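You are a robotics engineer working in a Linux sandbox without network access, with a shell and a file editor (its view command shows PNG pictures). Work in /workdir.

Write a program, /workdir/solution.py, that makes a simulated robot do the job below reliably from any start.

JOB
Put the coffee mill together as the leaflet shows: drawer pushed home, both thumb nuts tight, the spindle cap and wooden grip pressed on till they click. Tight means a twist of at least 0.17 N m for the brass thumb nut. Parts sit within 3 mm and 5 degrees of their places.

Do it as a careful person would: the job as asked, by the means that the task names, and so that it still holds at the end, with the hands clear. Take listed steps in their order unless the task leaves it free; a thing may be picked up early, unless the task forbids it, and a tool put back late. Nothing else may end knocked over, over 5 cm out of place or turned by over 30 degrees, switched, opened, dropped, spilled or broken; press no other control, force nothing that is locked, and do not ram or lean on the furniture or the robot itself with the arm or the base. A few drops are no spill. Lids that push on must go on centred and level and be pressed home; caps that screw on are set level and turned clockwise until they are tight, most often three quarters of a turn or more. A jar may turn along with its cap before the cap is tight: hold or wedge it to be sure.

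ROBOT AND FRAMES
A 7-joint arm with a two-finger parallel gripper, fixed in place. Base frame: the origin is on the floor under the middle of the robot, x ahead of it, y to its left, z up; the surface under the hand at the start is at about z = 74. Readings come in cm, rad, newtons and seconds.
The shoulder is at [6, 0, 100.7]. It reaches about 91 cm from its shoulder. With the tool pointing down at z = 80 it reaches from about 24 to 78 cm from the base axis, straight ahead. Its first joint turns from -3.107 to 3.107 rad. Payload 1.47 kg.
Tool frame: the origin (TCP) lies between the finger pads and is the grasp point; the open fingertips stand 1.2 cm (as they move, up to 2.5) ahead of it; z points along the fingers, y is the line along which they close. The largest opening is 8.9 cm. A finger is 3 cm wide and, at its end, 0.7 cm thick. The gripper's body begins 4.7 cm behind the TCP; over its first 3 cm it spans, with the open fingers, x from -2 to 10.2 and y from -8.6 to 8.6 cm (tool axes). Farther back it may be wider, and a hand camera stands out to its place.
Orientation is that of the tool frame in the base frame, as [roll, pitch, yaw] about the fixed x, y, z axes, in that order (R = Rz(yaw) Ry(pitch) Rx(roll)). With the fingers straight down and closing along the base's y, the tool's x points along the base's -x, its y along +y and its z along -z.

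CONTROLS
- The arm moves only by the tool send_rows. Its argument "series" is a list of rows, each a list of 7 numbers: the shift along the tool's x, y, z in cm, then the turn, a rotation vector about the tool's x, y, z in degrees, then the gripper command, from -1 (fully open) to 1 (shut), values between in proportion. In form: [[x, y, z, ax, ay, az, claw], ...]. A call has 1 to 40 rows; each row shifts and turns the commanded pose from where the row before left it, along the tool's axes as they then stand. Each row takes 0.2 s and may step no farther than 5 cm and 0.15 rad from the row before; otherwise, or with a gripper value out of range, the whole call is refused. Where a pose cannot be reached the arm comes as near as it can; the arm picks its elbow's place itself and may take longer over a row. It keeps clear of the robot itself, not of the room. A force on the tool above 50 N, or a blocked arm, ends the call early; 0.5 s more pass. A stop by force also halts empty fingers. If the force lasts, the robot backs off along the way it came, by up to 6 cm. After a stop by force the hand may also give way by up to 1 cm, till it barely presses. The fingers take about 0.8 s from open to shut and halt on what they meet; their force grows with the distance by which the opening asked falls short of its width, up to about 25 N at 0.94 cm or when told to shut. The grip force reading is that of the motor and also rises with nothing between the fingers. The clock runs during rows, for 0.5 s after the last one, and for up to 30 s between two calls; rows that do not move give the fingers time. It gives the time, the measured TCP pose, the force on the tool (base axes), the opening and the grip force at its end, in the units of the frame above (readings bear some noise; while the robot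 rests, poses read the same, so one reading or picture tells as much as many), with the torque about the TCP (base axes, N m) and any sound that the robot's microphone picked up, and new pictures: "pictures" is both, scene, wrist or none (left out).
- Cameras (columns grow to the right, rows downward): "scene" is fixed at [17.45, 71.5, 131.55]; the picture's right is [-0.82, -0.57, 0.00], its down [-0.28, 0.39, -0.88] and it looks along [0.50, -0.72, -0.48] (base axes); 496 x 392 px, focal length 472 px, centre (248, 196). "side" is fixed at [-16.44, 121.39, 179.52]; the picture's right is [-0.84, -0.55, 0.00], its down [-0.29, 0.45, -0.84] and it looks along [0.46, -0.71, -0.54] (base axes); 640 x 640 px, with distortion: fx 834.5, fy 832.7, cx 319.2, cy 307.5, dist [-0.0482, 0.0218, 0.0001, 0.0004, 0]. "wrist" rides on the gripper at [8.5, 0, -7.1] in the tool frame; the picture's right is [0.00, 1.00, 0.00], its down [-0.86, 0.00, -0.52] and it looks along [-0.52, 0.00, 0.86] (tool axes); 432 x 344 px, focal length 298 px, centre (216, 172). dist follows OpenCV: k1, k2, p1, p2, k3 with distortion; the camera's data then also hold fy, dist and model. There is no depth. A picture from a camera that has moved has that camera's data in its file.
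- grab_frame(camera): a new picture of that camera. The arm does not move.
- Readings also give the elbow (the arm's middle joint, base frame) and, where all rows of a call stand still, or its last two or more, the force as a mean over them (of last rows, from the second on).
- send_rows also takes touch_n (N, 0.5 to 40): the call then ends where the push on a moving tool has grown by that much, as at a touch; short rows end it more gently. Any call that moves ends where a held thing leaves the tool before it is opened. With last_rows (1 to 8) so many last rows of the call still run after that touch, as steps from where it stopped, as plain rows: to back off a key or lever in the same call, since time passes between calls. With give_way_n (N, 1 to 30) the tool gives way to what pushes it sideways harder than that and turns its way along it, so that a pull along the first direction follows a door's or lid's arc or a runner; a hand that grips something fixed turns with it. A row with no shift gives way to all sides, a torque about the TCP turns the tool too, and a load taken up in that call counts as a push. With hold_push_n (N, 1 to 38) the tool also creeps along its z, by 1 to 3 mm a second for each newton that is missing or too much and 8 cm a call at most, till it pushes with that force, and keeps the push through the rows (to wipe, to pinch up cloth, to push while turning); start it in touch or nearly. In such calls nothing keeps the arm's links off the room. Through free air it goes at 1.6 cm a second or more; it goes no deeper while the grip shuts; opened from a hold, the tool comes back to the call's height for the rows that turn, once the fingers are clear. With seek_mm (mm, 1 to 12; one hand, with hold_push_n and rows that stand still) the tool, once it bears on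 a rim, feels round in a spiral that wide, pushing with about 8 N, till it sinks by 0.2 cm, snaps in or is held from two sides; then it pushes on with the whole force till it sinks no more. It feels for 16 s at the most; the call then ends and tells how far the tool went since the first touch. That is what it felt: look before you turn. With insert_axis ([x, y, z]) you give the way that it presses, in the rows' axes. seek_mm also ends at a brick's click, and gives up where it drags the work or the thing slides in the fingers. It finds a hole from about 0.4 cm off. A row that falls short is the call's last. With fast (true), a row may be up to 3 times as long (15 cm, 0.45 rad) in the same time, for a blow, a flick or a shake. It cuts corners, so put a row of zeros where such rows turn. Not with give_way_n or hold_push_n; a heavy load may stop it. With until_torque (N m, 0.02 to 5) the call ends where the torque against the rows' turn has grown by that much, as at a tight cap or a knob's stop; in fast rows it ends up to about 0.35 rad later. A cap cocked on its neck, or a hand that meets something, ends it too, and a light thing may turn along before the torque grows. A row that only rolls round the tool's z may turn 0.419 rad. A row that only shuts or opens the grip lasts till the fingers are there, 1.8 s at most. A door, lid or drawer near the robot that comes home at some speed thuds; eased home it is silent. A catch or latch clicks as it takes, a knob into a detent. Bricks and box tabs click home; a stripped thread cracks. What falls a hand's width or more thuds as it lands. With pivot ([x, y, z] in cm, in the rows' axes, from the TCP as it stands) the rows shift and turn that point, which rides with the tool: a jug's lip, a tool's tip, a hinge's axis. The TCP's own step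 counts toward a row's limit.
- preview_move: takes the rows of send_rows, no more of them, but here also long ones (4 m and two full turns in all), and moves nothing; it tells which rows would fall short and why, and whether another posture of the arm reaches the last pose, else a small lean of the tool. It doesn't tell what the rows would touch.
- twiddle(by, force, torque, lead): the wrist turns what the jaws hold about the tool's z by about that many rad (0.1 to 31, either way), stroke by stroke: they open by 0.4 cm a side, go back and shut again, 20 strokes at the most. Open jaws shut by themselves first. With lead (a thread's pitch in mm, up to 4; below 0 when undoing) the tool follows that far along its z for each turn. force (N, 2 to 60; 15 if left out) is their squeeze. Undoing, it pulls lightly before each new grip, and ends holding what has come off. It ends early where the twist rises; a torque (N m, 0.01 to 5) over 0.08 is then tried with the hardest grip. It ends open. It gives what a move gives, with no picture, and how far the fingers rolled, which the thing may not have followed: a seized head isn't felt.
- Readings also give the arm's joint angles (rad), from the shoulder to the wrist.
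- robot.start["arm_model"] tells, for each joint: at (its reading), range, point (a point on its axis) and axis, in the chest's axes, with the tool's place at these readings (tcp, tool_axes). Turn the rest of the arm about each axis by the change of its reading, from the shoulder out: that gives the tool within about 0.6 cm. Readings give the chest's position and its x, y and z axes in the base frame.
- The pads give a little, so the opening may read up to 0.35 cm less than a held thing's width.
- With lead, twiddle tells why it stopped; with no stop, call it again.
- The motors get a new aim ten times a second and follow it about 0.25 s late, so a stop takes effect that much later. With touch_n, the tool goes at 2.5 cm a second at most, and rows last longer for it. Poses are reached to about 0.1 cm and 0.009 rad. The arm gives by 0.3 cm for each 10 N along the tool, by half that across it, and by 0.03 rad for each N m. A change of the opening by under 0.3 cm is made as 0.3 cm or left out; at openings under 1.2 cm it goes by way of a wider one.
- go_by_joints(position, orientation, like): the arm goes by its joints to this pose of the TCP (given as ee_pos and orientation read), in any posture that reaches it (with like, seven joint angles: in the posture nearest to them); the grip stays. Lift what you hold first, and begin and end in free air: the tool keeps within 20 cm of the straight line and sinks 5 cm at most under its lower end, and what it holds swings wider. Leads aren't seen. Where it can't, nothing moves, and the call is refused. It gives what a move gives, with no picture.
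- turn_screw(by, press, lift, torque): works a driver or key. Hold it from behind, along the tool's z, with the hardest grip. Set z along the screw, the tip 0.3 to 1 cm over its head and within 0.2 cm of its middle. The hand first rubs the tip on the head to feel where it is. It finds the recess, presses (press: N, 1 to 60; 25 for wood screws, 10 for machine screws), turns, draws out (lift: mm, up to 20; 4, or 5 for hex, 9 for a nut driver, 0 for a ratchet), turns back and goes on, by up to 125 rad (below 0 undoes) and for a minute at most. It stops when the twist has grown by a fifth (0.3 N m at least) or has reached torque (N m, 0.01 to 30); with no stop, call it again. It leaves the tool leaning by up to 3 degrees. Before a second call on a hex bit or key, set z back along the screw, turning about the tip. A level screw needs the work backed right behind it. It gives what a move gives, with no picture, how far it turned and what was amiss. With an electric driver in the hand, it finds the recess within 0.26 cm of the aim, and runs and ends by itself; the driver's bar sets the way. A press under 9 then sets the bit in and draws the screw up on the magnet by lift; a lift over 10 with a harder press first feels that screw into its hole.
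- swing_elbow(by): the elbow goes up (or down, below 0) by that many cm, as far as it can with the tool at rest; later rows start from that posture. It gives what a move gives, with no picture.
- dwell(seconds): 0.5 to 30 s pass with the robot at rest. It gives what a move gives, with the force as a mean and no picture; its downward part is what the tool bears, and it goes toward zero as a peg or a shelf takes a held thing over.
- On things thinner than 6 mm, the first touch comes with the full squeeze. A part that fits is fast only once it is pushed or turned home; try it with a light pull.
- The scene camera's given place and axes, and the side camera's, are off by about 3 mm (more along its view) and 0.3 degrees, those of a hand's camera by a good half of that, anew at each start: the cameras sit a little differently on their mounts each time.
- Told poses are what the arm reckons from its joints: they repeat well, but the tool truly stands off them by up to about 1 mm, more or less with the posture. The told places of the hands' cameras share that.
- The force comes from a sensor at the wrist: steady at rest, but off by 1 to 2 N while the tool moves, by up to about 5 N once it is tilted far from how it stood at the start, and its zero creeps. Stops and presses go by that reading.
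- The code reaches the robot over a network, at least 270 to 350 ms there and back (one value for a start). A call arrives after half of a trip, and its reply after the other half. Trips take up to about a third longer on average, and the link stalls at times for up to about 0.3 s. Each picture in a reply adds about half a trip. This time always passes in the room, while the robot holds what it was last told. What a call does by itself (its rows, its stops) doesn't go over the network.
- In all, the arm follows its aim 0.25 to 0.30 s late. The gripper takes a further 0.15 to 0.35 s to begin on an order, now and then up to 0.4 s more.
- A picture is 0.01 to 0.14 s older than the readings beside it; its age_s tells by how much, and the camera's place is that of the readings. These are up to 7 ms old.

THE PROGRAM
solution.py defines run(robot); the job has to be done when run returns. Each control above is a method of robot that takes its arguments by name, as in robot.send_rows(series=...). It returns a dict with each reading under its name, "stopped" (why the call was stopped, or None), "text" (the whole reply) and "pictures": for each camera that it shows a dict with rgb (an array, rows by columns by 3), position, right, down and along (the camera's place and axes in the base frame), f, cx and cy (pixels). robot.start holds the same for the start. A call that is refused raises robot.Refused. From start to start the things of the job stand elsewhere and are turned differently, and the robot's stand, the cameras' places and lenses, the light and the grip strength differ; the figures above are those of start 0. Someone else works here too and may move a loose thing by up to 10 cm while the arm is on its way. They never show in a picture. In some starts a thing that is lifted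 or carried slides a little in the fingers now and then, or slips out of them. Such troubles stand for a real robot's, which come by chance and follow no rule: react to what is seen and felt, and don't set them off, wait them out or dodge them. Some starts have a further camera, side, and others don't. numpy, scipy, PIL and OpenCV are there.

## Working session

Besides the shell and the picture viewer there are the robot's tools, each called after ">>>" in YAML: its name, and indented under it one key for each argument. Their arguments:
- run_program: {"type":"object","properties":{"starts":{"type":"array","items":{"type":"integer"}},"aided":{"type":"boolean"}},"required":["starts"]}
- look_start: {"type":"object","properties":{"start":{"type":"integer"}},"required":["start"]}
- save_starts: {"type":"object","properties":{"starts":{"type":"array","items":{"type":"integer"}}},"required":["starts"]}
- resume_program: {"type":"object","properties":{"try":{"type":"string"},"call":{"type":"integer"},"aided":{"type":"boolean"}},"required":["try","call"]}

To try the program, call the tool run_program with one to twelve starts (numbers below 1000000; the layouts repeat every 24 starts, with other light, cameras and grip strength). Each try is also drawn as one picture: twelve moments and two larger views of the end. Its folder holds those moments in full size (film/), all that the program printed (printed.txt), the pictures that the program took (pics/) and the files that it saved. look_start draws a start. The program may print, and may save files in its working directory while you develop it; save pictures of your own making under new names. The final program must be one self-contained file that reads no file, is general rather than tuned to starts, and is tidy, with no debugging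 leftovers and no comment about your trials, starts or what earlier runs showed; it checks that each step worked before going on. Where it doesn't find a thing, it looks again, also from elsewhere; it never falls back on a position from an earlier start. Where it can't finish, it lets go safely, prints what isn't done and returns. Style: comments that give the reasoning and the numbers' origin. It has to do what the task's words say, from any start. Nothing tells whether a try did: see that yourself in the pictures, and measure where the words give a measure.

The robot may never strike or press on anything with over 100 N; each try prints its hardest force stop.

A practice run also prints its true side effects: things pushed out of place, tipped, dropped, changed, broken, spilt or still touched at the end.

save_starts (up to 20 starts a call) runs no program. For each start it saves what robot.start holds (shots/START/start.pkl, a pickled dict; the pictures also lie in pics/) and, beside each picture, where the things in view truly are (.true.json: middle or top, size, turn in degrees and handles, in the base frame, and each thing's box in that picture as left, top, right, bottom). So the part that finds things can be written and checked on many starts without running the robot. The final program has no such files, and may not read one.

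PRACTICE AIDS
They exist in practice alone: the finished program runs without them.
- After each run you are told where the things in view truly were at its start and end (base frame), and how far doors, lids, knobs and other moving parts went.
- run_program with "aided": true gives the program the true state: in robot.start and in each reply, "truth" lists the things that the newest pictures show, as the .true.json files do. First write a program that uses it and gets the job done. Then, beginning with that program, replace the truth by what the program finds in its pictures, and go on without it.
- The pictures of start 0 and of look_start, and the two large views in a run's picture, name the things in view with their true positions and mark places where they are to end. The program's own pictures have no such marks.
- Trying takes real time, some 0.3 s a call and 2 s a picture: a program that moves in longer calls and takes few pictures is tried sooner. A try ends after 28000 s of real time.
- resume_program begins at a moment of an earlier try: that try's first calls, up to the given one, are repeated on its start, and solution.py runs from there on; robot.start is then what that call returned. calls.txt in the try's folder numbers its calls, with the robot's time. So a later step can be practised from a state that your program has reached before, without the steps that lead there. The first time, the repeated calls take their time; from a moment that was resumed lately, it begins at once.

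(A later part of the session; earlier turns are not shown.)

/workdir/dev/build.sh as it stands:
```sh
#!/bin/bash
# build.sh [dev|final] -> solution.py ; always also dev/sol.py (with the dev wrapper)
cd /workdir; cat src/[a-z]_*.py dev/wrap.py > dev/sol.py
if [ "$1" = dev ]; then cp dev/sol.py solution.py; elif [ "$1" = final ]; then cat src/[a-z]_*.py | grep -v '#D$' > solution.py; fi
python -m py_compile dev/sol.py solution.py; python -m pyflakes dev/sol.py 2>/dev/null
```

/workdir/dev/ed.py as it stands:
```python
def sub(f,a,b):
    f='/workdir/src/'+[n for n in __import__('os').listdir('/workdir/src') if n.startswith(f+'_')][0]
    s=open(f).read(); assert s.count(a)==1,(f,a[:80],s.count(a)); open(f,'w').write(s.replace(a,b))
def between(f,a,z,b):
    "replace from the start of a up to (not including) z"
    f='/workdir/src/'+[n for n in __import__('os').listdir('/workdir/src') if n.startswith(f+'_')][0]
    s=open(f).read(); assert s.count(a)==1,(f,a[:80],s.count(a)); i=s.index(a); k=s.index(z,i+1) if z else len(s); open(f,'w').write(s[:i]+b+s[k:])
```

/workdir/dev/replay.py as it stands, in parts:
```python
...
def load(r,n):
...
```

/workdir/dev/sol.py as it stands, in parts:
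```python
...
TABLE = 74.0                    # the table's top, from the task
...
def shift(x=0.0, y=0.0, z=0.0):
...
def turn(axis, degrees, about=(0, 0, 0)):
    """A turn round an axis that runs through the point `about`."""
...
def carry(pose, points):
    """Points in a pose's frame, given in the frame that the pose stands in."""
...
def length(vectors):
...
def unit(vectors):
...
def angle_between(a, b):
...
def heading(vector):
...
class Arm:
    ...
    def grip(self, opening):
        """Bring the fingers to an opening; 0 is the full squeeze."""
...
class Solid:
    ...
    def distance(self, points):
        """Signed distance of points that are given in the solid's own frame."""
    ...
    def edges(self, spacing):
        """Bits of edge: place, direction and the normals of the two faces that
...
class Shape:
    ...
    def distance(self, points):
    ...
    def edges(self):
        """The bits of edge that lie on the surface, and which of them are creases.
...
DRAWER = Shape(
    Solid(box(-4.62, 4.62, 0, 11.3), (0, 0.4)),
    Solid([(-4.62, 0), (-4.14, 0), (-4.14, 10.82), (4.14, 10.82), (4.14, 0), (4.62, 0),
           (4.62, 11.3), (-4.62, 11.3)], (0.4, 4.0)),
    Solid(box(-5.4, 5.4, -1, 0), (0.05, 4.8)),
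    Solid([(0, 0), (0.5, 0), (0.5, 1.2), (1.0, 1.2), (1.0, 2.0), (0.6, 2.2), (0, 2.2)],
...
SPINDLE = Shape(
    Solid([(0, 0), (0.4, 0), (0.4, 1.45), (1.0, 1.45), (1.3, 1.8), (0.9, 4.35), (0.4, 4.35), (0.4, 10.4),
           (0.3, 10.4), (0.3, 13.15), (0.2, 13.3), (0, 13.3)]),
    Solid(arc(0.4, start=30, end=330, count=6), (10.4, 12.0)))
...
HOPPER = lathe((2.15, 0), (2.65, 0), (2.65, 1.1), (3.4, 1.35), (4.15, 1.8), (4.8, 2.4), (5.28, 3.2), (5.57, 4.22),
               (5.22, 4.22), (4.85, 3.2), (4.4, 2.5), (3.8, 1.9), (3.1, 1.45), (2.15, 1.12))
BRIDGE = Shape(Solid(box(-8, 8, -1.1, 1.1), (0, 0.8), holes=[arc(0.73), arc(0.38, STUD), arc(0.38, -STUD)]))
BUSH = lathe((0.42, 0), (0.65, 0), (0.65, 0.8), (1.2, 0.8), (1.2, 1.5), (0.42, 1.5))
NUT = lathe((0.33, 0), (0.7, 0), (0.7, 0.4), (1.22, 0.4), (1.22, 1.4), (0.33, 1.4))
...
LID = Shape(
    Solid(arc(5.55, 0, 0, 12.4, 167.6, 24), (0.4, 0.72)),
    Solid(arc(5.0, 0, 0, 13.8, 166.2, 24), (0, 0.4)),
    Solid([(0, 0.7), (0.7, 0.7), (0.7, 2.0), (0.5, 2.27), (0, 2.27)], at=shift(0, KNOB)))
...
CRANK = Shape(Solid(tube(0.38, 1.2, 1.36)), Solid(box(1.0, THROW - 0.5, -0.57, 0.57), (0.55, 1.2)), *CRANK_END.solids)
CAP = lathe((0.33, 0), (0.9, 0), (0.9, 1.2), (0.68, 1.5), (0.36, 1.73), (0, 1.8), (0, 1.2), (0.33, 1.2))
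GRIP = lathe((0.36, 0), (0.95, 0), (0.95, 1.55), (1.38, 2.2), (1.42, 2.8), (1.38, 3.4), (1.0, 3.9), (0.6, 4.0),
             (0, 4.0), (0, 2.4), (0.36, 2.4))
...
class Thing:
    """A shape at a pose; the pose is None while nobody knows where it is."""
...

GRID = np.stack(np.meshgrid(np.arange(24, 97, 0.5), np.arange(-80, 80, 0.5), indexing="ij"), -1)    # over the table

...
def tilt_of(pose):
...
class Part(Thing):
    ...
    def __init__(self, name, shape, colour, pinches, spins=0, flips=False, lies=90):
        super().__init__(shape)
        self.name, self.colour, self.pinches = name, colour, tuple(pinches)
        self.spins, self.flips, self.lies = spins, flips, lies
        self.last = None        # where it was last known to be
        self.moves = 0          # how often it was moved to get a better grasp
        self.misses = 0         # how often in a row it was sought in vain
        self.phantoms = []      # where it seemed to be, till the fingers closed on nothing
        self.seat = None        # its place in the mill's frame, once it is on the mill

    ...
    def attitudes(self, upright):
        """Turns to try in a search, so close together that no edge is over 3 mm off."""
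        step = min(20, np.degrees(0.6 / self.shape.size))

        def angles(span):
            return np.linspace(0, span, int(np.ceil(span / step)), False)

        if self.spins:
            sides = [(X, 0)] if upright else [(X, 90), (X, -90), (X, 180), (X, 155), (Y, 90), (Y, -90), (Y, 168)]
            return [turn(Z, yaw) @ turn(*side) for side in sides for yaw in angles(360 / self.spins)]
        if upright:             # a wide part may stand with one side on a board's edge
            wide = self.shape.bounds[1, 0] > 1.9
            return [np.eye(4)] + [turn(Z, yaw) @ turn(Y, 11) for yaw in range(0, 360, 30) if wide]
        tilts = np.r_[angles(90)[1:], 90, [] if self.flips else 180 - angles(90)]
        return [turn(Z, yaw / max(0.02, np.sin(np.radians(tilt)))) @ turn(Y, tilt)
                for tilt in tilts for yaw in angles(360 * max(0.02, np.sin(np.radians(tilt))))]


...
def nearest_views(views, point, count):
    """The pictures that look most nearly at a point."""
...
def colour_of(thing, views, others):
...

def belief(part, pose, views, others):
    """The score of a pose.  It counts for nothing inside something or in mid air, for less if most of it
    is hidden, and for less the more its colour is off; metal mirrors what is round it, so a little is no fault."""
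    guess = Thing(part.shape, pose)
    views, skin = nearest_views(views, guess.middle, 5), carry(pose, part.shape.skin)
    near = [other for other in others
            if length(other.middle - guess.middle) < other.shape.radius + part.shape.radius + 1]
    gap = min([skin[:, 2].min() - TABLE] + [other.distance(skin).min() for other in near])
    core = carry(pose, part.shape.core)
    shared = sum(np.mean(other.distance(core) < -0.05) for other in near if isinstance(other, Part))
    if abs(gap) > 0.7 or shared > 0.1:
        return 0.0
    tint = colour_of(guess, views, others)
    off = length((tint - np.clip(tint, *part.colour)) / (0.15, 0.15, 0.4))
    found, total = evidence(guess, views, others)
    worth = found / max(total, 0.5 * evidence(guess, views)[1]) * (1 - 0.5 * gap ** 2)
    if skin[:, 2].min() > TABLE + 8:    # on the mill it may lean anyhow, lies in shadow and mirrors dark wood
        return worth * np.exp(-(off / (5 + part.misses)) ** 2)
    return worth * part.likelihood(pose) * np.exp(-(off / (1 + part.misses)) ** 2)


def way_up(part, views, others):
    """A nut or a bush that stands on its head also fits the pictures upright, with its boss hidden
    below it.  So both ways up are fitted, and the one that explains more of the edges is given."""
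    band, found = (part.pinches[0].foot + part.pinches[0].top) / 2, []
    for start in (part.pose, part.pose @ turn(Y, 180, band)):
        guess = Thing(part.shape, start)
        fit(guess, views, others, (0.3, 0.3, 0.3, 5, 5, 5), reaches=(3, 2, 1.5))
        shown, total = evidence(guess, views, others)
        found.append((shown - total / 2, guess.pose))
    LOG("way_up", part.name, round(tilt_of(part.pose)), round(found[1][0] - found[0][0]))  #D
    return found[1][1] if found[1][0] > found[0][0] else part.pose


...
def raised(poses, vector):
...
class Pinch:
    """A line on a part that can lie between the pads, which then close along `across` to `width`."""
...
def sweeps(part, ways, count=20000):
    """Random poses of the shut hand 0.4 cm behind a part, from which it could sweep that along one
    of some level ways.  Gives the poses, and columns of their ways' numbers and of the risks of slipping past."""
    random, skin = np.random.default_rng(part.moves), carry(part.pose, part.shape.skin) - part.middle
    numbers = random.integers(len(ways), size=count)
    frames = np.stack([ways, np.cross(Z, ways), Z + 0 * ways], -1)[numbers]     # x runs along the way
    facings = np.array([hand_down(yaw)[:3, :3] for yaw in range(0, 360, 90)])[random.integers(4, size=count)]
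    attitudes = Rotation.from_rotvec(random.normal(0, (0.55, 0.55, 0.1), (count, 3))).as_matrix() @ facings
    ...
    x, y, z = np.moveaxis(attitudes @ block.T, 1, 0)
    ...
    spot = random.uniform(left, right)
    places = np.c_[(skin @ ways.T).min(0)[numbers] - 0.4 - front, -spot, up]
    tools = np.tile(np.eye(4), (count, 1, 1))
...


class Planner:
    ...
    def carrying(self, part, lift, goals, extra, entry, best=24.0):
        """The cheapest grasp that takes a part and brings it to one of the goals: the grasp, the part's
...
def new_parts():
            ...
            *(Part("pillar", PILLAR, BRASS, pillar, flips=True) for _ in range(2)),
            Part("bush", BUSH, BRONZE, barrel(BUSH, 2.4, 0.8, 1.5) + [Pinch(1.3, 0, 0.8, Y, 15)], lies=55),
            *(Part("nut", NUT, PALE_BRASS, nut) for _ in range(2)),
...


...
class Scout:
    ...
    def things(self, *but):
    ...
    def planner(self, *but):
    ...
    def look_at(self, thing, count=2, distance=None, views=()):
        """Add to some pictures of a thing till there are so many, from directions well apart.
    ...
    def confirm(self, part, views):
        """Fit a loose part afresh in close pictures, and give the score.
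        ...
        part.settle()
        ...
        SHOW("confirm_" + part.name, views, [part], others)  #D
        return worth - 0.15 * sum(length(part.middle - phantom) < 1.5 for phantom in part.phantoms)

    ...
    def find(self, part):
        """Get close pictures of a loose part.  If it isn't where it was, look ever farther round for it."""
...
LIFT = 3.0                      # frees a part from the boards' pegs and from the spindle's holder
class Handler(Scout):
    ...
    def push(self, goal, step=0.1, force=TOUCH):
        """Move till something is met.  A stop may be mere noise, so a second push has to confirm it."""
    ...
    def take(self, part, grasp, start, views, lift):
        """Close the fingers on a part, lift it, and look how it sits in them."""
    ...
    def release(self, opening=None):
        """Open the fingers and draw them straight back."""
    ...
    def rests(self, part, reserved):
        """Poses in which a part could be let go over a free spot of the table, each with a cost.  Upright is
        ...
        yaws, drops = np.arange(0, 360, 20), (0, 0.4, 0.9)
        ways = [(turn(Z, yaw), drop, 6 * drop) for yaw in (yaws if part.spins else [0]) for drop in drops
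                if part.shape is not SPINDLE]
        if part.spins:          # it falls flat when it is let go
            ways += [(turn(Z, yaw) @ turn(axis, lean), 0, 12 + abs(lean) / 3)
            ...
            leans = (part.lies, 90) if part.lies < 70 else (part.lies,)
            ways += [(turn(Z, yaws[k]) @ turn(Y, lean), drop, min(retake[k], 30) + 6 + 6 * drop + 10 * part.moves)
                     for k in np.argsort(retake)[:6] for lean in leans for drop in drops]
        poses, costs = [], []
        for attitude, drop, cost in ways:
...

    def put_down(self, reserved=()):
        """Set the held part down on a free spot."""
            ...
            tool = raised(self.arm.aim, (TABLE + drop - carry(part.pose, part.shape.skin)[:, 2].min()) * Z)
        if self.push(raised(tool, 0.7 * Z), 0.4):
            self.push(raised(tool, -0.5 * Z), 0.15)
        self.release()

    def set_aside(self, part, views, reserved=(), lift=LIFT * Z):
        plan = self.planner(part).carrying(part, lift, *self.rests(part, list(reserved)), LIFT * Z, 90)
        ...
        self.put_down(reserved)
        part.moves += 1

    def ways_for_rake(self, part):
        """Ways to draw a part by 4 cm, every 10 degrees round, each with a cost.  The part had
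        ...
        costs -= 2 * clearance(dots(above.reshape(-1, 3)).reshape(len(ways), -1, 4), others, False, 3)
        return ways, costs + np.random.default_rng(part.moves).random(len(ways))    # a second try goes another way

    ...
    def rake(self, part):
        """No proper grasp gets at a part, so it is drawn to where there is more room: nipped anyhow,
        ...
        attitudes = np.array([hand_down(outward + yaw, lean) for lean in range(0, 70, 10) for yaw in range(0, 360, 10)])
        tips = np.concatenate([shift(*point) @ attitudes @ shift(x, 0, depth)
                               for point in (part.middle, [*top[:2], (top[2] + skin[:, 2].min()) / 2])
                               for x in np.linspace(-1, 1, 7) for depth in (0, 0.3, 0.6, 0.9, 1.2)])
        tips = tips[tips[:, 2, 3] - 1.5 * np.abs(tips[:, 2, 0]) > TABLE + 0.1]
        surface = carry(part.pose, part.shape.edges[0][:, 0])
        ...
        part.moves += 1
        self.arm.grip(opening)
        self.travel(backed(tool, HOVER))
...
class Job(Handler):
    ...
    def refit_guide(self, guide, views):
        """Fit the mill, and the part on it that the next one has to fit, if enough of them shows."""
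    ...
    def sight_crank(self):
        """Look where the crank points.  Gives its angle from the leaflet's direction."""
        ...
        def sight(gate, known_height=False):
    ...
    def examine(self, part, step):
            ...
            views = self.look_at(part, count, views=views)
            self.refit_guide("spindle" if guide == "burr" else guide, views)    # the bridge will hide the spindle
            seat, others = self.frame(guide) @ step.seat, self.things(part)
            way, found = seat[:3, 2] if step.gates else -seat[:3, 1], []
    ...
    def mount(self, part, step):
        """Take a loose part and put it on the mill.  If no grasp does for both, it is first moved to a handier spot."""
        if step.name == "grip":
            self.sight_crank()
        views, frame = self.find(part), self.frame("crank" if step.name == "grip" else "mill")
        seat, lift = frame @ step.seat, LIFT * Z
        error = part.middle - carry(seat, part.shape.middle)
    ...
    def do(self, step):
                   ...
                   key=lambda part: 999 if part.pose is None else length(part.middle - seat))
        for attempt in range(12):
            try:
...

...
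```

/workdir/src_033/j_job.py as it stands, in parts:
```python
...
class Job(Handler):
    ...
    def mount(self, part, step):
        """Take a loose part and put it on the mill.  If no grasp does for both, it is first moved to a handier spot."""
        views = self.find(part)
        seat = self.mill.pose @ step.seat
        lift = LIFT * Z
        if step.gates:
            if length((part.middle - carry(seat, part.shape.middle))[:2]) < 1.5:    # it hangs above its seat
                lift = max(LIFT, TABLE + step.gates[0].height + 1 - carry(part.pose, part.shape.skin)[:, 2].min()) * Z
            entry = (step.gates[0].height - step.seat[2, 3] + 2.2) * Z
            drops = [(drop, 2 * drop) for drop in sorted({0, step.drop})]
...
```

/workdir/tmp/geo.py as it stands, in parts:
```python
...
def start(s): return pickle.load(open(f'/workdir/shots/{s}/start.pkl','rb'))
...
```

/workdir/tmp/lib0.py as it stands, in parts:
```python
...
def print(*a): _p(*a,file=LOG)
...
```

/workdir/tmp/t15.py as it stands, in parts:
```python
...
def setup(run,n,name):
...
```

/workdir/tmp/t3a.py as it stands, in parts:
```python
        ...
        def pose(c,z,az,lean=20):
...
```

View /workdir/tmp/a.png

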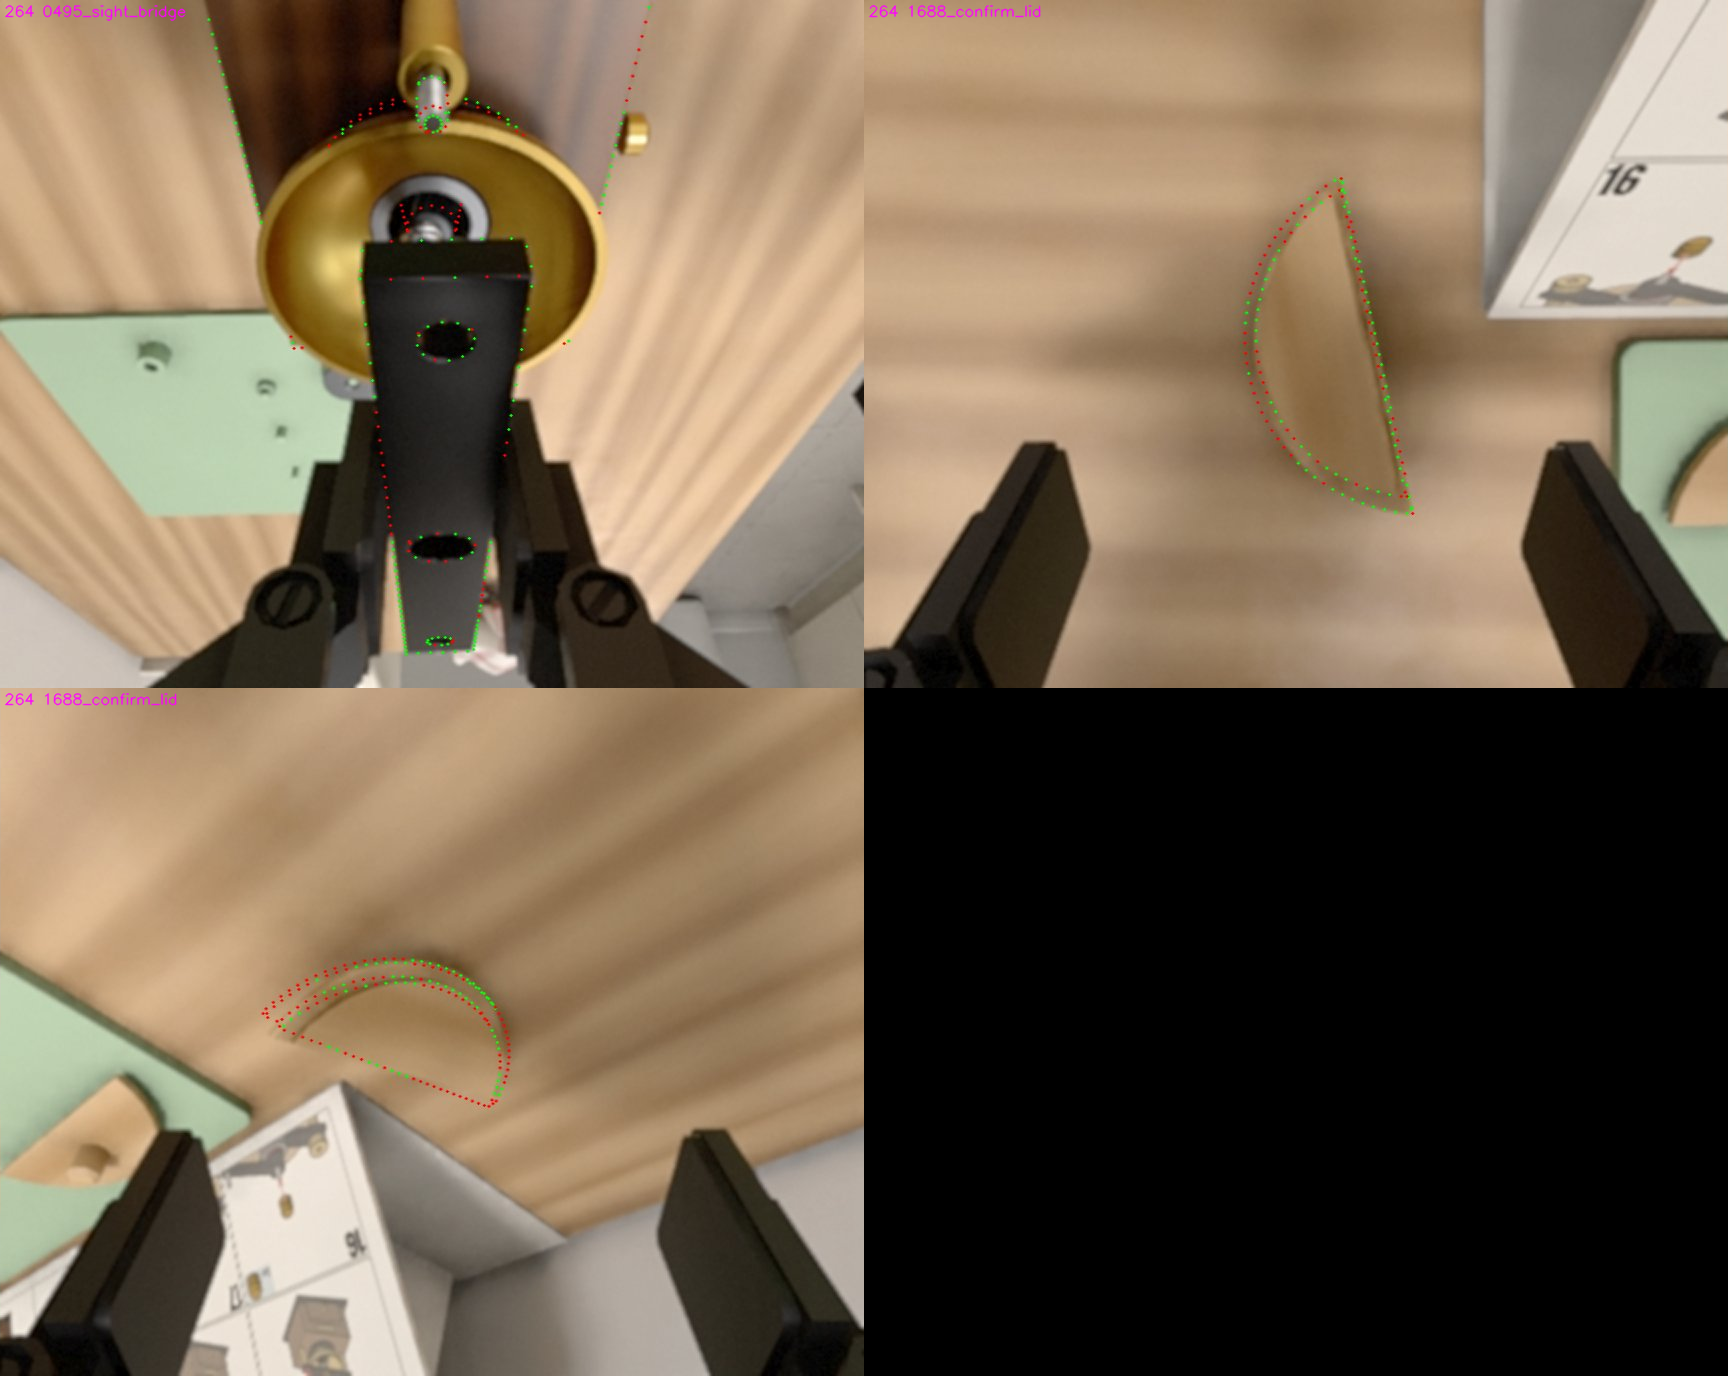

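```bash
cd /workdir; export OMP_NUM_THREADS=1 OPENBLAS_NUM_THREADS=1; cat > tmp/t16.py <<'EOF'
import sys,time; sys.path.insert(0,'/workdir/dev')
from replay import *
from scipy.optimize import minimize
for name,S in (('lid',LID),('crank',CRANK),('bridge',BRIDGE),('drawer',DRAWER),('hopper',HOPPER),('cap',CAP),('grip',GRIP),('nut',NUT),('bush',BUSH),('spindle',SPINDLE)):
    P=np.random.default_rng(0).uniform(*S.bounds,(200000,3)); com=P[S.distance(P)<0].mean(0)
    E=S.edges[0][:,0]-com
    from scipy.spatial import ConvexHull
    H=ConvexHull(E); N=H.equations[:,:3]; h=-H.equations[:,3]
    # roll down: for random directions, go to local minimum of support height
    D=unit(np.random.default_rng(1).normal(size=(400,3))); V=E[H.vertices]
    for it in range(1500):
        k=(D@V.T).argmax(1); g=V[k]-D*np.sum(D*V[k],1)[:,None]; D=unit(D-(0.01 if it<1200 else .002)*unit(g))
    out={}
    for d in D:
        tilt=round(angle_between(d,-Z)/3)*3; az=round(heading(d)/10)*10 if name in('lid','crank','bridge','drawer') and 3<tilt<177 else 0
        out[tilt,az]=out.get((tilt,az),0)+1
    print(name,com,sorted(((v/4,k) for k,v in out.items() if v>3),reverse=True))
for side in [(X, 90), (X, -90), (X, 180), (X, 155), (Y, 90), (Y, -90), (Y, 168)]:
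    d=turn(*side)[:3,:3].T@-Z; print(side,round(angle_between(d,-Z)),round(heading(d)))
EOF
python tmp/t16.py
```

```text
lid [0.   2.93 0.48] [(55.75, (0, 0)), (22.75, (135, -90)), (6.25, (138, 90)), (5.75, (90, -90)), (2.75, (138, 80)), (1.5, (150, 140)), (1.0, (141, 100)), (1.0, (141, 80))]
crank [3.61 0.   0.81] [(33.5, (0, 0)), (26.0, (90, -90)), (25.25, (90, 90)), (4.25, (168, 170)), (4.25, (168, -170)), (2.75, (168, 180))]
bridge [0.03 0.02 0.4 ] [(40.0, (0, 0)), (25.75, (180, 0)), (9.75, (90, 90)), (8.75, (90, -90))]
drawer [-0.03  3.84  1.7 ] [(49.0, (0, 0)), (26.75, (177, 0)), (9.0, (90, 180)), (9.0, (90, 0)), (3.25, (90, 90)), (1.75, (90, -70)), (1.25, (90, -110))]
hopper [-0.01  0.03  2.34] [(72.25, (0, 0)), (27.75, (180, 0))]
cap [-0.  -0.   0.8] [(55.5, (90, 0)), (21.0, (0, 0)), (11.75, (144, 0)), (10.25, (126, 0)), (1.25, (168, 0))]
grip [-0.   -0.    2.32] [(57.5, (78, 0)), (28.25, (87, 0)), (7.5, (180, 0)), (5.75, (0, 0)), (1.0, (84, 0))]
nut [ 0.   -0.    0.83] [(43.5, (0, 0)), (32.0, (90, 0)), (24.25, (180, 0))]
bush [-0.   -0.    1.01] [(27.0, (180, 0)), (24.25, (54, 0)), (22.5, (90, 0)), (15.0, (57, 0)), (11.25, (0, 0))]
spindle [ 0.   -0.    4.08] [(99.5, (96, 0))]
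(array([1., 0., 0.]), 90) 90 -90
(array([1., 0., 0.]), -90) 90 90
(array([1., 0., 0.]), 180) 180 -90
(array([1., 0., 0.]), 155) 155 -90
(array([0., 1., 0.]), 90) 90 0
(array([0., 1., 0.]), -90) 90 180
(array([0., 1., 0.]), 168) 168 0
peak MB 133
```

```bash
cd /workdir; export OMP_NUM_THREADS=1 OPENBLAS_NUM_THREADS=1; cat > tmp/e9.py <<'EOF'
import sys; sys.path.insert(0,'/workdir/dev')
from ed import *
# resting attitudes
sub('e','''            sides = [(X, 0)] if upright else [(X, 90), (X, -90), (X, 180), (X, 155), (Y, 90), (Y, -90), (Y, 168)]
''','''            sides = [(X, 0)] if upright else SIDES
''')
sub('e','''GRID = np.stack(''','''# Turns that lay a part on a side, on its head, on a lid's knob and edge, or on the crank's pin.
SIDES = [(X, 90), (X, -90), (Y, 90), (Y, -90), (X, 180), (X, 135), (X, -140), (X + Y, -150), (X - Y, -150), (Y, -168)]

GRID = np.stack(''')
between('e','def belief(','    tint = colour_of(guess','''def standoff(thing, others):
    """How far a thing is from touching anything; less than nothing if it is sunk into something."""
    skin = carry(thing.pose, thing.shape.skin)
    return min([skin[:, 2].min() - TABLE] + [other.distance(skin).min() for other in neighbours(thing, others)])


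def neighbours(thing, others):
    return [other for other in others
            if length(other.middle - thing.middle) < other.shape.radius + thing.shape.radius + 1]


def belief(part, pose, views, others):
    """The score of a pose.  It counts for nothing inside something or in mid air, for less if most of it
    is hidden, and for less the more its colour is off; metal mirrors what is round it, so a little is no fault."""
    guess, core = Thing(part.shape, pose), carry(pose, part.shape.core)
    views, gap = nearest_views(views, guess.middle, 5), standoff(guess, others)
    shared = sum(np.mean(other.distance(core) < -0.05)
                 for other in neighbours(guess, others) if isinstance(other, Part))
    if abs(gap) > 0.7 or shared > 0.1:
        return 0.0
''')
sub('e','''    if skin[:, 2].min() > TABLE + 8:    # on the mill''','''    if core[:, 2].min() > TABLE + 8:    # on the mill''')
sub('e','''    """A nut or a bush that stands on its head also fits the pictures upright, with its boss hidden
    below it.  So both ways up are fitted, and the one that explains more of the edges is given."""''','''    """A nut or a bush that stands on its head also fits the pictures upright, with its boss sunk out of
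    sight.  So both ways up are fitted, and judged by the edges that they explain and by how they rest."""''')
sub('e','found.append((shown - total / 2, guess.pose))','found.append((shown - total / 2 - 150 * min(abs(standoff(guess, others)), 0.4), guess.pose))')
sub('g',' + [Pinch(1.3, 0, 0.8, Y, 15)], lies=55)',', lies=55)')
sub('h','''        return worth - 0.15 * sum(length(part.middle - phantom) < 1.5 for phantom in part.phantoms)''','''        return worth - 0.12 * np.sqrt(sum(length(part.middle - phantom) < 1.5 for phantom in part.phantoms))''')
# turning over
sub('i','''        ways = [(turn(Z, yaw), drop, 6 * drop) for yaw in (yaws if part.spins else [0]) for drop in drops
                if part.shape is not SPINDLE]
''','''        ways = [(turn(Z, yaw), drop, 6 * drop) for yaw in (yaws if part.spins else [0]) for drop in drops
                if part.shape is not SPINDLE]
''')
sub('i','''            ways += [(turn(Z, yaws[k]) @ turn(Y, lean), drop, min(retake[k], 30) + 6 + 6 * drop + 10 * part.moves)
                     for k in np.argsort(retake)[:6] for lean in leans for drop in drops]
''','''            choice = np.argsort(retake)[:6]
            if tilt_of(part.pose) > 135 and not part.flips:     # the hand has to lean so far that it can't get low
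                choice, leans, drops = range(len(yaws)), (90, 103), (0.4, 1.2, 2, 2.8, 3.6)
            ways += [(turn(Z, yaws[k]) @ turn(Y, lean), drop, min(retake[k], 30) + 6 + 6 * drop + 10 * part.moves)
                     for k in choice for lean in leans for drop in drops]
''')
sub('i','''        if self.push(raised(tool, 0.7 * Z), 0.4):
            self.push(raised(tool, -0.5 * Z), 0.15)
        self.release()''','''        falls = carry(tool @ self.hold, part.shape.skin)[:, 2].min() > TABLE + 1
        if self.push(raised(tool, 0.7 * Z), 0.4):
            self.push(tool if falls else raised(tool, -0.5 * Z), 0.15)
        self.release()''')
EOF
python tmp/e9.py; bash dev/build.sh
cat > tmp/t17.py <<'EOF'
from t15 import *
import re
for d in sorted(glob.glob('/workdir/runs/048_*')):
    run=os.path.basename(d) if 0 else d.split('/')[-1]
    for f in sorted(glob.glob(d+'/show/*confirm_nut.pkl')):
        n=int(f.split('/')[-1][:4])
        if run.endswith(('273',)) and n>700: continue
        if run.endswith('271') and n>760: continue
        j,V,T=load(run,n); p=[q for q in j.part('nut') if q.pose is not None and np.allclose(q.pose,T[0])][0]
        if 20<tilt_of(p.pose)<160: continue
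        print(run,n,p.middle,end=' '); way_up(p,V,j.things(p))
EOF
cd tmp; python t17.py | cut -c1-100; python t15.py
```

```text
048_start264 1315 [60.82 25.26 75.47]    0.0 #0 way_up nut 0 -176
048_start264 1357 [55.99 -0.08 74.73]    0.0 #0 way_up nut 172 -58
048_start264 1372 [53.26 -0.05 74.8 ]    0.0 #0 way_up nut 171 -58
048_start264 1481 [62.89 36.72 74.7 ]    0.0 #0 way_up nut 0 -160
048_start265 540 [50.61 36.78 75.37]    0.0 #0 way_up nut 0 -174
048_start265 622 [52.01 45.27 74.65]    0.0 #0 way_up nut 0 -173
048_start266 492 [57.35 38.9  74.61]    0.0 #0 way_up nut 0 -165
048_start266 524 [57.89 10.01 75.43]    0.0 #0 way_up nut 180 -85
048_start266 535 [54.76 12.6  75.42]    0.0 #0 way_up nut 180 -107
048_start266 546 [50.98 13.06 74.58]    0.0 #0 way_up nut 0 67
048_start266 664 [55.83  0.7  88.74]    0.0 #0 way_up nut 0 39
048_start266 766 [55.86  0.69 89.14]    0.0 #0 way_up nut 180 -41
048_start266 883 [63.14 40.92 74.63]    0.0 #0 way_up nut 0 -188
048_start266 934 [65.06 -7.97 74.66]    0.0 #0 way_up nut 180 -110
048_start266 947 [65.8  -5.18 74.63]    0.0 #0 way_up nut 180 -106
048_start266 960 [66.86 -7.5  74.64]    0.0 #0 way_up nut 180 -116
048_start266 973 [67.2  -4.62 74.66]    0.0 #0 way_up nut 180 -116
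048_start266 985 [70.75 -2.82 74.62]    0.0 #0 way_up nut 180 -122
048_start266 996 [73.08 -6.   74.61]    0.0 #0 way_up nut 180 -102
048_start266 1008 [71.46 -2.33 74.58]    0.0 #0 way_up nut 180 -133
048_start266 1020 [73.58  1.05 74.61]    0.0 #0 way_up nut 180 -92
048_start266 1031 [71.66 -2.43 74.61]    0.0 #0 way_up nut 180 -115
048_start266 1042 [69.8   1.12 74.62]    0.0 #0 way_up nut 180 -128
048_start267 728 [55.09 29.36 75.45]    0.0 #0 way_up nut 0 -178
048_start267 759 [57.87  9.46 75.46]    0.0 #0 way_up nut 0 -215
048_start267 878 [ 56.6  -12.22  89.75]    0.0 #0 way_up nut 0 -138
048_start269 1674 [56.54 33.7  75.46]    0.0 #0 way_up nut 0 -195
048_start269 1755 [50.15 38.69 75.49]    0.0 #0 way_up nut 0 -211
048_start269 1788 [59.69 10.64 74.68]    0.0 #0 way_up nut 0 -173
048_start271 596 [46.97 23.87 74.79]    0.0 #0 way_up nut 16 -133
048_start271 678 [57.   26.42 75.46]    0.0 #0 way_up nut 0 -203
048_start271 713 [65.93 -9.99 74.62]    0.0 #0 way_up nut 180 -87
048_start271 726 [ 67.88 -12.33  74.71]    0.0 #0 way_up nut 180 -74
048_start271 740 [68.65 -8.45 74.63]    0.0 #0 way_up nut 180 -102
048_start271 752 [70.54 -4.93 74.58]    0.0 #0 way_up nut 180 -111
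048_start272 694 [59.29 22.25 75.45]    0.0 #0 way_up nut 0 -170
048_start272 733 [56.04 -9.32 89.83]    0.0 #0 way_up nut 0 -154
048_start272 813 [57.99 27.68 74.68]    0.0 #0 way_up nut 0 -209
048_start274 614 [52.44 33.27 75.43]    0.0 #0 way_up nut 0 -177
048_start274 694 [53.83 39.7  74.66]    0.0 #0 way_up nut 0 -165
048_start274 726 [62.74 12.16 75.47]    0.0 #0 way_up nut 0 -205
048_start275 582 [55.89 28.58 75.44]    0.0 #0 way_up nut 0 -176
048_start275 616 [55.92  0.76 89.7 ]    0.0 #0 way_up nut 0 -162
048_start275 678 [53.56 33.85 75.44]    0.0 #0 way_up nut 0 -190
048_start275 713 [ 56.24 -12.83  89.72]    0.0 #0 way_up nut 0 -138
peak MB 154
048_start270 501 [60.3   8.3  75.58] 180
  width 2.4 open 3.9 gcost 1.8 take pitch 0 dir [-0.  0. -1.] put pitch 75 dir [ 0.92 -0.33 -0.22] tilt 103 at [46.   32.   77.31] low corner [ 2.34  0.16 -0.65]
  cost 49.7 9.4
048_start270 519 [60.1   8.42 75.55] 180
  width 2.4 open 3.9 gcost 1.8 take pitch 0 dir [-0. -0. -1.] put pitch 75 dir [ 0.92 -0.33 -0.22] tilt 103 at [46.   32.   77.31] low corner [-0.64 -0.08 -0.65]
  cost 50.3 9.2
048_start271 726 [ 67.88 -12.33  74.71] 180
  width 2.4 open 3.9 gcost 2.2 take pitch -30 dir [-0.21 -0.45 -0.87] put pitch 47 dir [-0.13 -0.72 -0.68] tilt 103 at [ 40.   -28.    76.51] low corner [ 0.2   0.44 -0.65]
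  cost 36.3 1.8
048_start271 764 [70.91 -8.87 74.59] 180
  width 2.4 open 3.9 gcost 2.3 take pitch -15 dir [-0.16  0.2  -0.97] put pitch 62 dir [ 0.15  0.87 -0.47] tilt 103 at [ 40.   -28.    76.51] low corner [ 0.37 -0.46 -0.51]
  cost 41.5 1.8
048_start266 524 [57.89 10.01 75.43] 180
  width 2.4 open 3.9 gcost 2.3 take pitch -15 dir [-0.26 -0.04 -0.97] put pitch 62 dir [ 0.68 -0.57 -0.47] tilt 103 at [44.   24.   76.51] low corner [ 0.58  0.08 -0.51]
  cost 38.8 14.5
peak MB 213
```

```bash
cd /workdir; export OMP_NUM_THREADS=1 OPENBLAS_NUM_THREADS=1; cat > tmp/e10.py <<'EOF'
import sys; sys.path.insert(0,'/workdir/dev')
from ed import *
between('i','    def set_aside(','    def ways_for_rake','''    def set_aside(self, part, views, reserved=(), lift=LIFT * Z, hemmed=None):
        """Move a part to a handier spot.  Where no grasp gets at it, raking it
        out and moving the part that hems it in are tried by turns."""
        plan = self.planner(part).carrying(part, lift, *self.rests(part, list(reserved)), LIFT * Z, 90)
        if plan:
            self.take(part, *plan[:2], views, lift)
            self.put_down(reserved)
            part.moves += 1
            return
        part.rakes += 1
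        gaps = {other: standoff(other, [part], False) for other in self.things(part)
                if other in self.parts and other.seat is None}
        if part.rakes % 2 or hemmed or min(gaps.values(), default=9) > 2:
            return self.rake(part)
        other = min(gaps, key=gaps.get)
        self.set_aside(other, self.find(other), reserved, hemmed=part)

''')
sub('i','''        return ways, costs + np.random.default_rng(part.moves).random(len(ways))    # a second try goes another way''','''        return ways, costs + np.random.default_rng(part.rakes).random(len(ways))    # a second try goes another way''')
sub('i','''        part.moves += 1
        self.arm.grip(opening)''','''        self.arm.grip(opening)''')
sub('i','''        tips = np.concatenate([shift(*point) @ attitudes @ shift(x, 0, depth)
                               for point in (part.middle, [*top[:2], (top[2] + skin[:, 2].min()) / 2])
                               for x in np.linspace(-1, 1, 7) for depth in (0, 0.3, 0.6, 0.9, 1.2)])
''','''        points = [part.middle, [*top[:2], (top[2] + skin[:, 2].min()) / 2]]
        offsets = list(itertools.product(np.linspace(-1, 1, 7), (0, 0.3, 0.6, 0.9, 1.2)))
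        spots = list(itertools.product(points, offsets))
        if part.shape.size > 4:         # a large part can be nipped anywhere
            spots += zip(carry(part.pose, part.shape.core[:70]), itertools.cycle(offsets))
        tips = np.concatenate([shift(*point) @ attitudes @ shift(x, 0, depth) for point, (x, depth) in spots])
''')
sub('f','''    random, skin = np.random.default_rng(part.moves), carry(part.pose, part.shape.skin) - part.middle
''','''    random, skin = np.random.default_rng(part.rakes), carry(part.pose, part.shape.edges[0][::3, 0]) - part.middle
    rears = np.where(np.abs(skin @ np.cross(Z, ways).T) < 1.5, skin @ ways.T, 0).min(0)
''')
sub('f','places = np.c_[(skin @ ways.T).min(0)[numbers] - 0.4 - front, -spot, up]','places = np.c_[rears[numbers] - front - random.uniform(0.4, 0.3 + 0.2 * part.shape.size, count), -spot, up]')
sub('f','Random poses of the shut hand 0.4 cm behind a part','Random poses of the shut hand just behind a part')
sub('e','''        self.moves = 0          # how often it was moved to get a better grasp
''','''        self.moves = 0          # how often it was moved to get a better grasp
        self.rakes = 0          # how often no grasp got at it
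''')
sub('e','''def standoff(thing, others):
    """How far a thing is from touching anything; less than nothing if it is sunk into something."""
    skin = carry(thing.pose, thing.shape.skin)
    return min([skin[:, 2].min() - TABLE] + [other.distance(skin).min() for other in neighbours(thing, others)])
''','''def standoff(thing, others):
    """How far a thing is from touching anything; less than nothing if it is sunk into something."""
    skin = carry(thing.pose, thing.shape.skin)
    return min([skin[:, 2].min() - TABLE] + [other.distance(skin).min() for other in neighbours(thing, others)])
''')
sub('i','''        gaps = {other: standoff(other, [part], False) for other in self.things(part)
''','''        gaps = {other: other.distance(carry(part.pose, part.shape.skin)).min() for other in self.things(part)
''')
sub('j','''        if step.name == "grip":
            self.sight_crank()
        views, frame = self.find(part), self.frame("crank" if step.name == "grip" else "mill")
''','''        views = self.find(part)
        if step.name == "grip":
            self.sight_crank()
        if step.name == "bridge":       # in the fingers it will hide the spindle
            self.refit_guide("spindle", self.look_at(Thing(CAP, self.mill.pose @ shift(z=16)), 2, 20))
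        frame = self.frame("crank" if step.name == "grip" else "mill")
''')
sub('j','''            self.refit_guide("spindle" if guide == "burr" else guide, views)    # the bridge will hide the spindle
''','''            self.refit_guide(guide, views)
''')
sub('j','for attempt in range(12):','for attempt in range(20):')
EOF
python tmp/e10.py; bash dev/build.sh; grep -n '"burr"' src/*.py; cat > tmp/t18.py <<'EOF'
from t15 import *
def stop(*a,**k): raise Stop
for run,n,name,true in (('048_start268',742,'bridge',None),('048_start268',888,'bridge',None),('048_start264',1688,'lid',None),('048_start264',1688,'lid',1)):
    j,V,p=setup(run,n,name); j.arm.grip=stop; j.find=lambda q:(print('find',q.name),V)[1]
    j.take=lambda part,grasp,start,views,lift:(print('TAKE',part.name,'lean',round(angle_between((start@grasp.tool)[:3,2],-Z)),grasp.width),stop())
    if true: t=time.time(); print('confirm',j.confirm(p,V),time.time()-t)
    print(run,n,p.middle,round(tilt_of(p.pose)))
    for k in range(2):
        t=time.time()
        try: j.set_aside(p,V)
        except Stop: pass
        except Trouble as e: print(e)
        print('took',round(time.time()-t))
EOF
cd tmp; python t18.py | cut -c1-160
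```

```text
src/g_parts.py:51:            Part("burr", BURR, DULL_STEEL, barrel(BURR, 4.2, 0.05, 2.55), flips=True),
src/g_parts.py:85:         Step("burr", shift(z=7.8), (9.3, "mill"), drop=0.45),
src/g_parts.py:90:         Step("hopper", shift(z=9.35), (TIP, "mill"), (10.4, "burr")),
048_start268 742 [54.35  6.38 75.19] 179
   0.0 #0 rake bridge [inf, 4.5, 2.3, 1.5, 0.7]
   0.0 #0 rake 8.89 [48.78  2.54 77.51] 0 [-3.91  0.87  0.  ] [[ 0.06  0.22  0.    2.4   0.    0.52 -0.6 ]]
took 94
find wheel
TAKE wheel lean 23 4.0
took 84
048_start268 888 [56.05  1.83 75.5 ] 158
   0.0 #0 rake bridge [1.2, -8.4, -12.7, -12.4, -14.2]
   0.0 #0 rake 8.89 [63.07  4.22 78.09] 0 [ 0.84 -3.91  0.  ] [[ 0.07  0.58  0.    1.8  -0.    0.76 -1.71]]
took 110
find wheel
TAKE wheel lean 18 4.0
took 104
048_start264 1688 [ 83.46 -14.04  75.24] 162
TAKE lid lean 25 4.35
took 19
TAKE lid lean 25 4.35
took 20
   0.0 #0 confirm lid [0.44, 0.18, 0.53] [ 83.46 -14.25  75.23] 147
confirm 0.5306937168685061 2.0833868980407715
048_start264 1688 [ 83.46 -14.25  75.23] 147
TAKE lid lean 61 0.72
took 8
TAKE lid lean 61 0.72
took 7
peak MB 746
```

```bash
cd /workdir; ls; wc -l src/*; cat dev/stress.txt; ls dev; ls runs | tail -15
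```

```text
__pycache__
dev
pics
runs
shots
solution.py
src
src_033
src_044
src_046
start0
tmp
    95 src/a_base.py
   146 src/b_arm.py
   245 src/c_shapes.py
   318 src/d_view.py
   339 src/e_find.py
   282 src/f_plan.py
    99 src/g_parts.py
   285 src/h_scout.py
   379 src/i_handle.py
   448 src/j_job.py
  2636 total
{'*':0.28,'nut':0.4,'bush':0.5}
__pycache__
build.sh
collect.py
data.py
dbg_find.py
ed.py
lg.sh
mo.py
pics.py
poses.pkl
raw.py
replay.py
resume.txt
sol.py
stress.txt
t_end.py
t_ex.py
t_find.py
t_gauge.py
t_gauge2.py
t_imprint.py
t_lid.py
t_pecks.py
t_plan.py
t_regrasp.py
tomo.py
tomo2.py
wrap.py
046_start261
046_start262
046_start263
048_start264
048_start265
048_start266
048_start267
048_start268
048_start269
048_start270
048_start271
048_start272
048_start273
048_start274
048_start275
```

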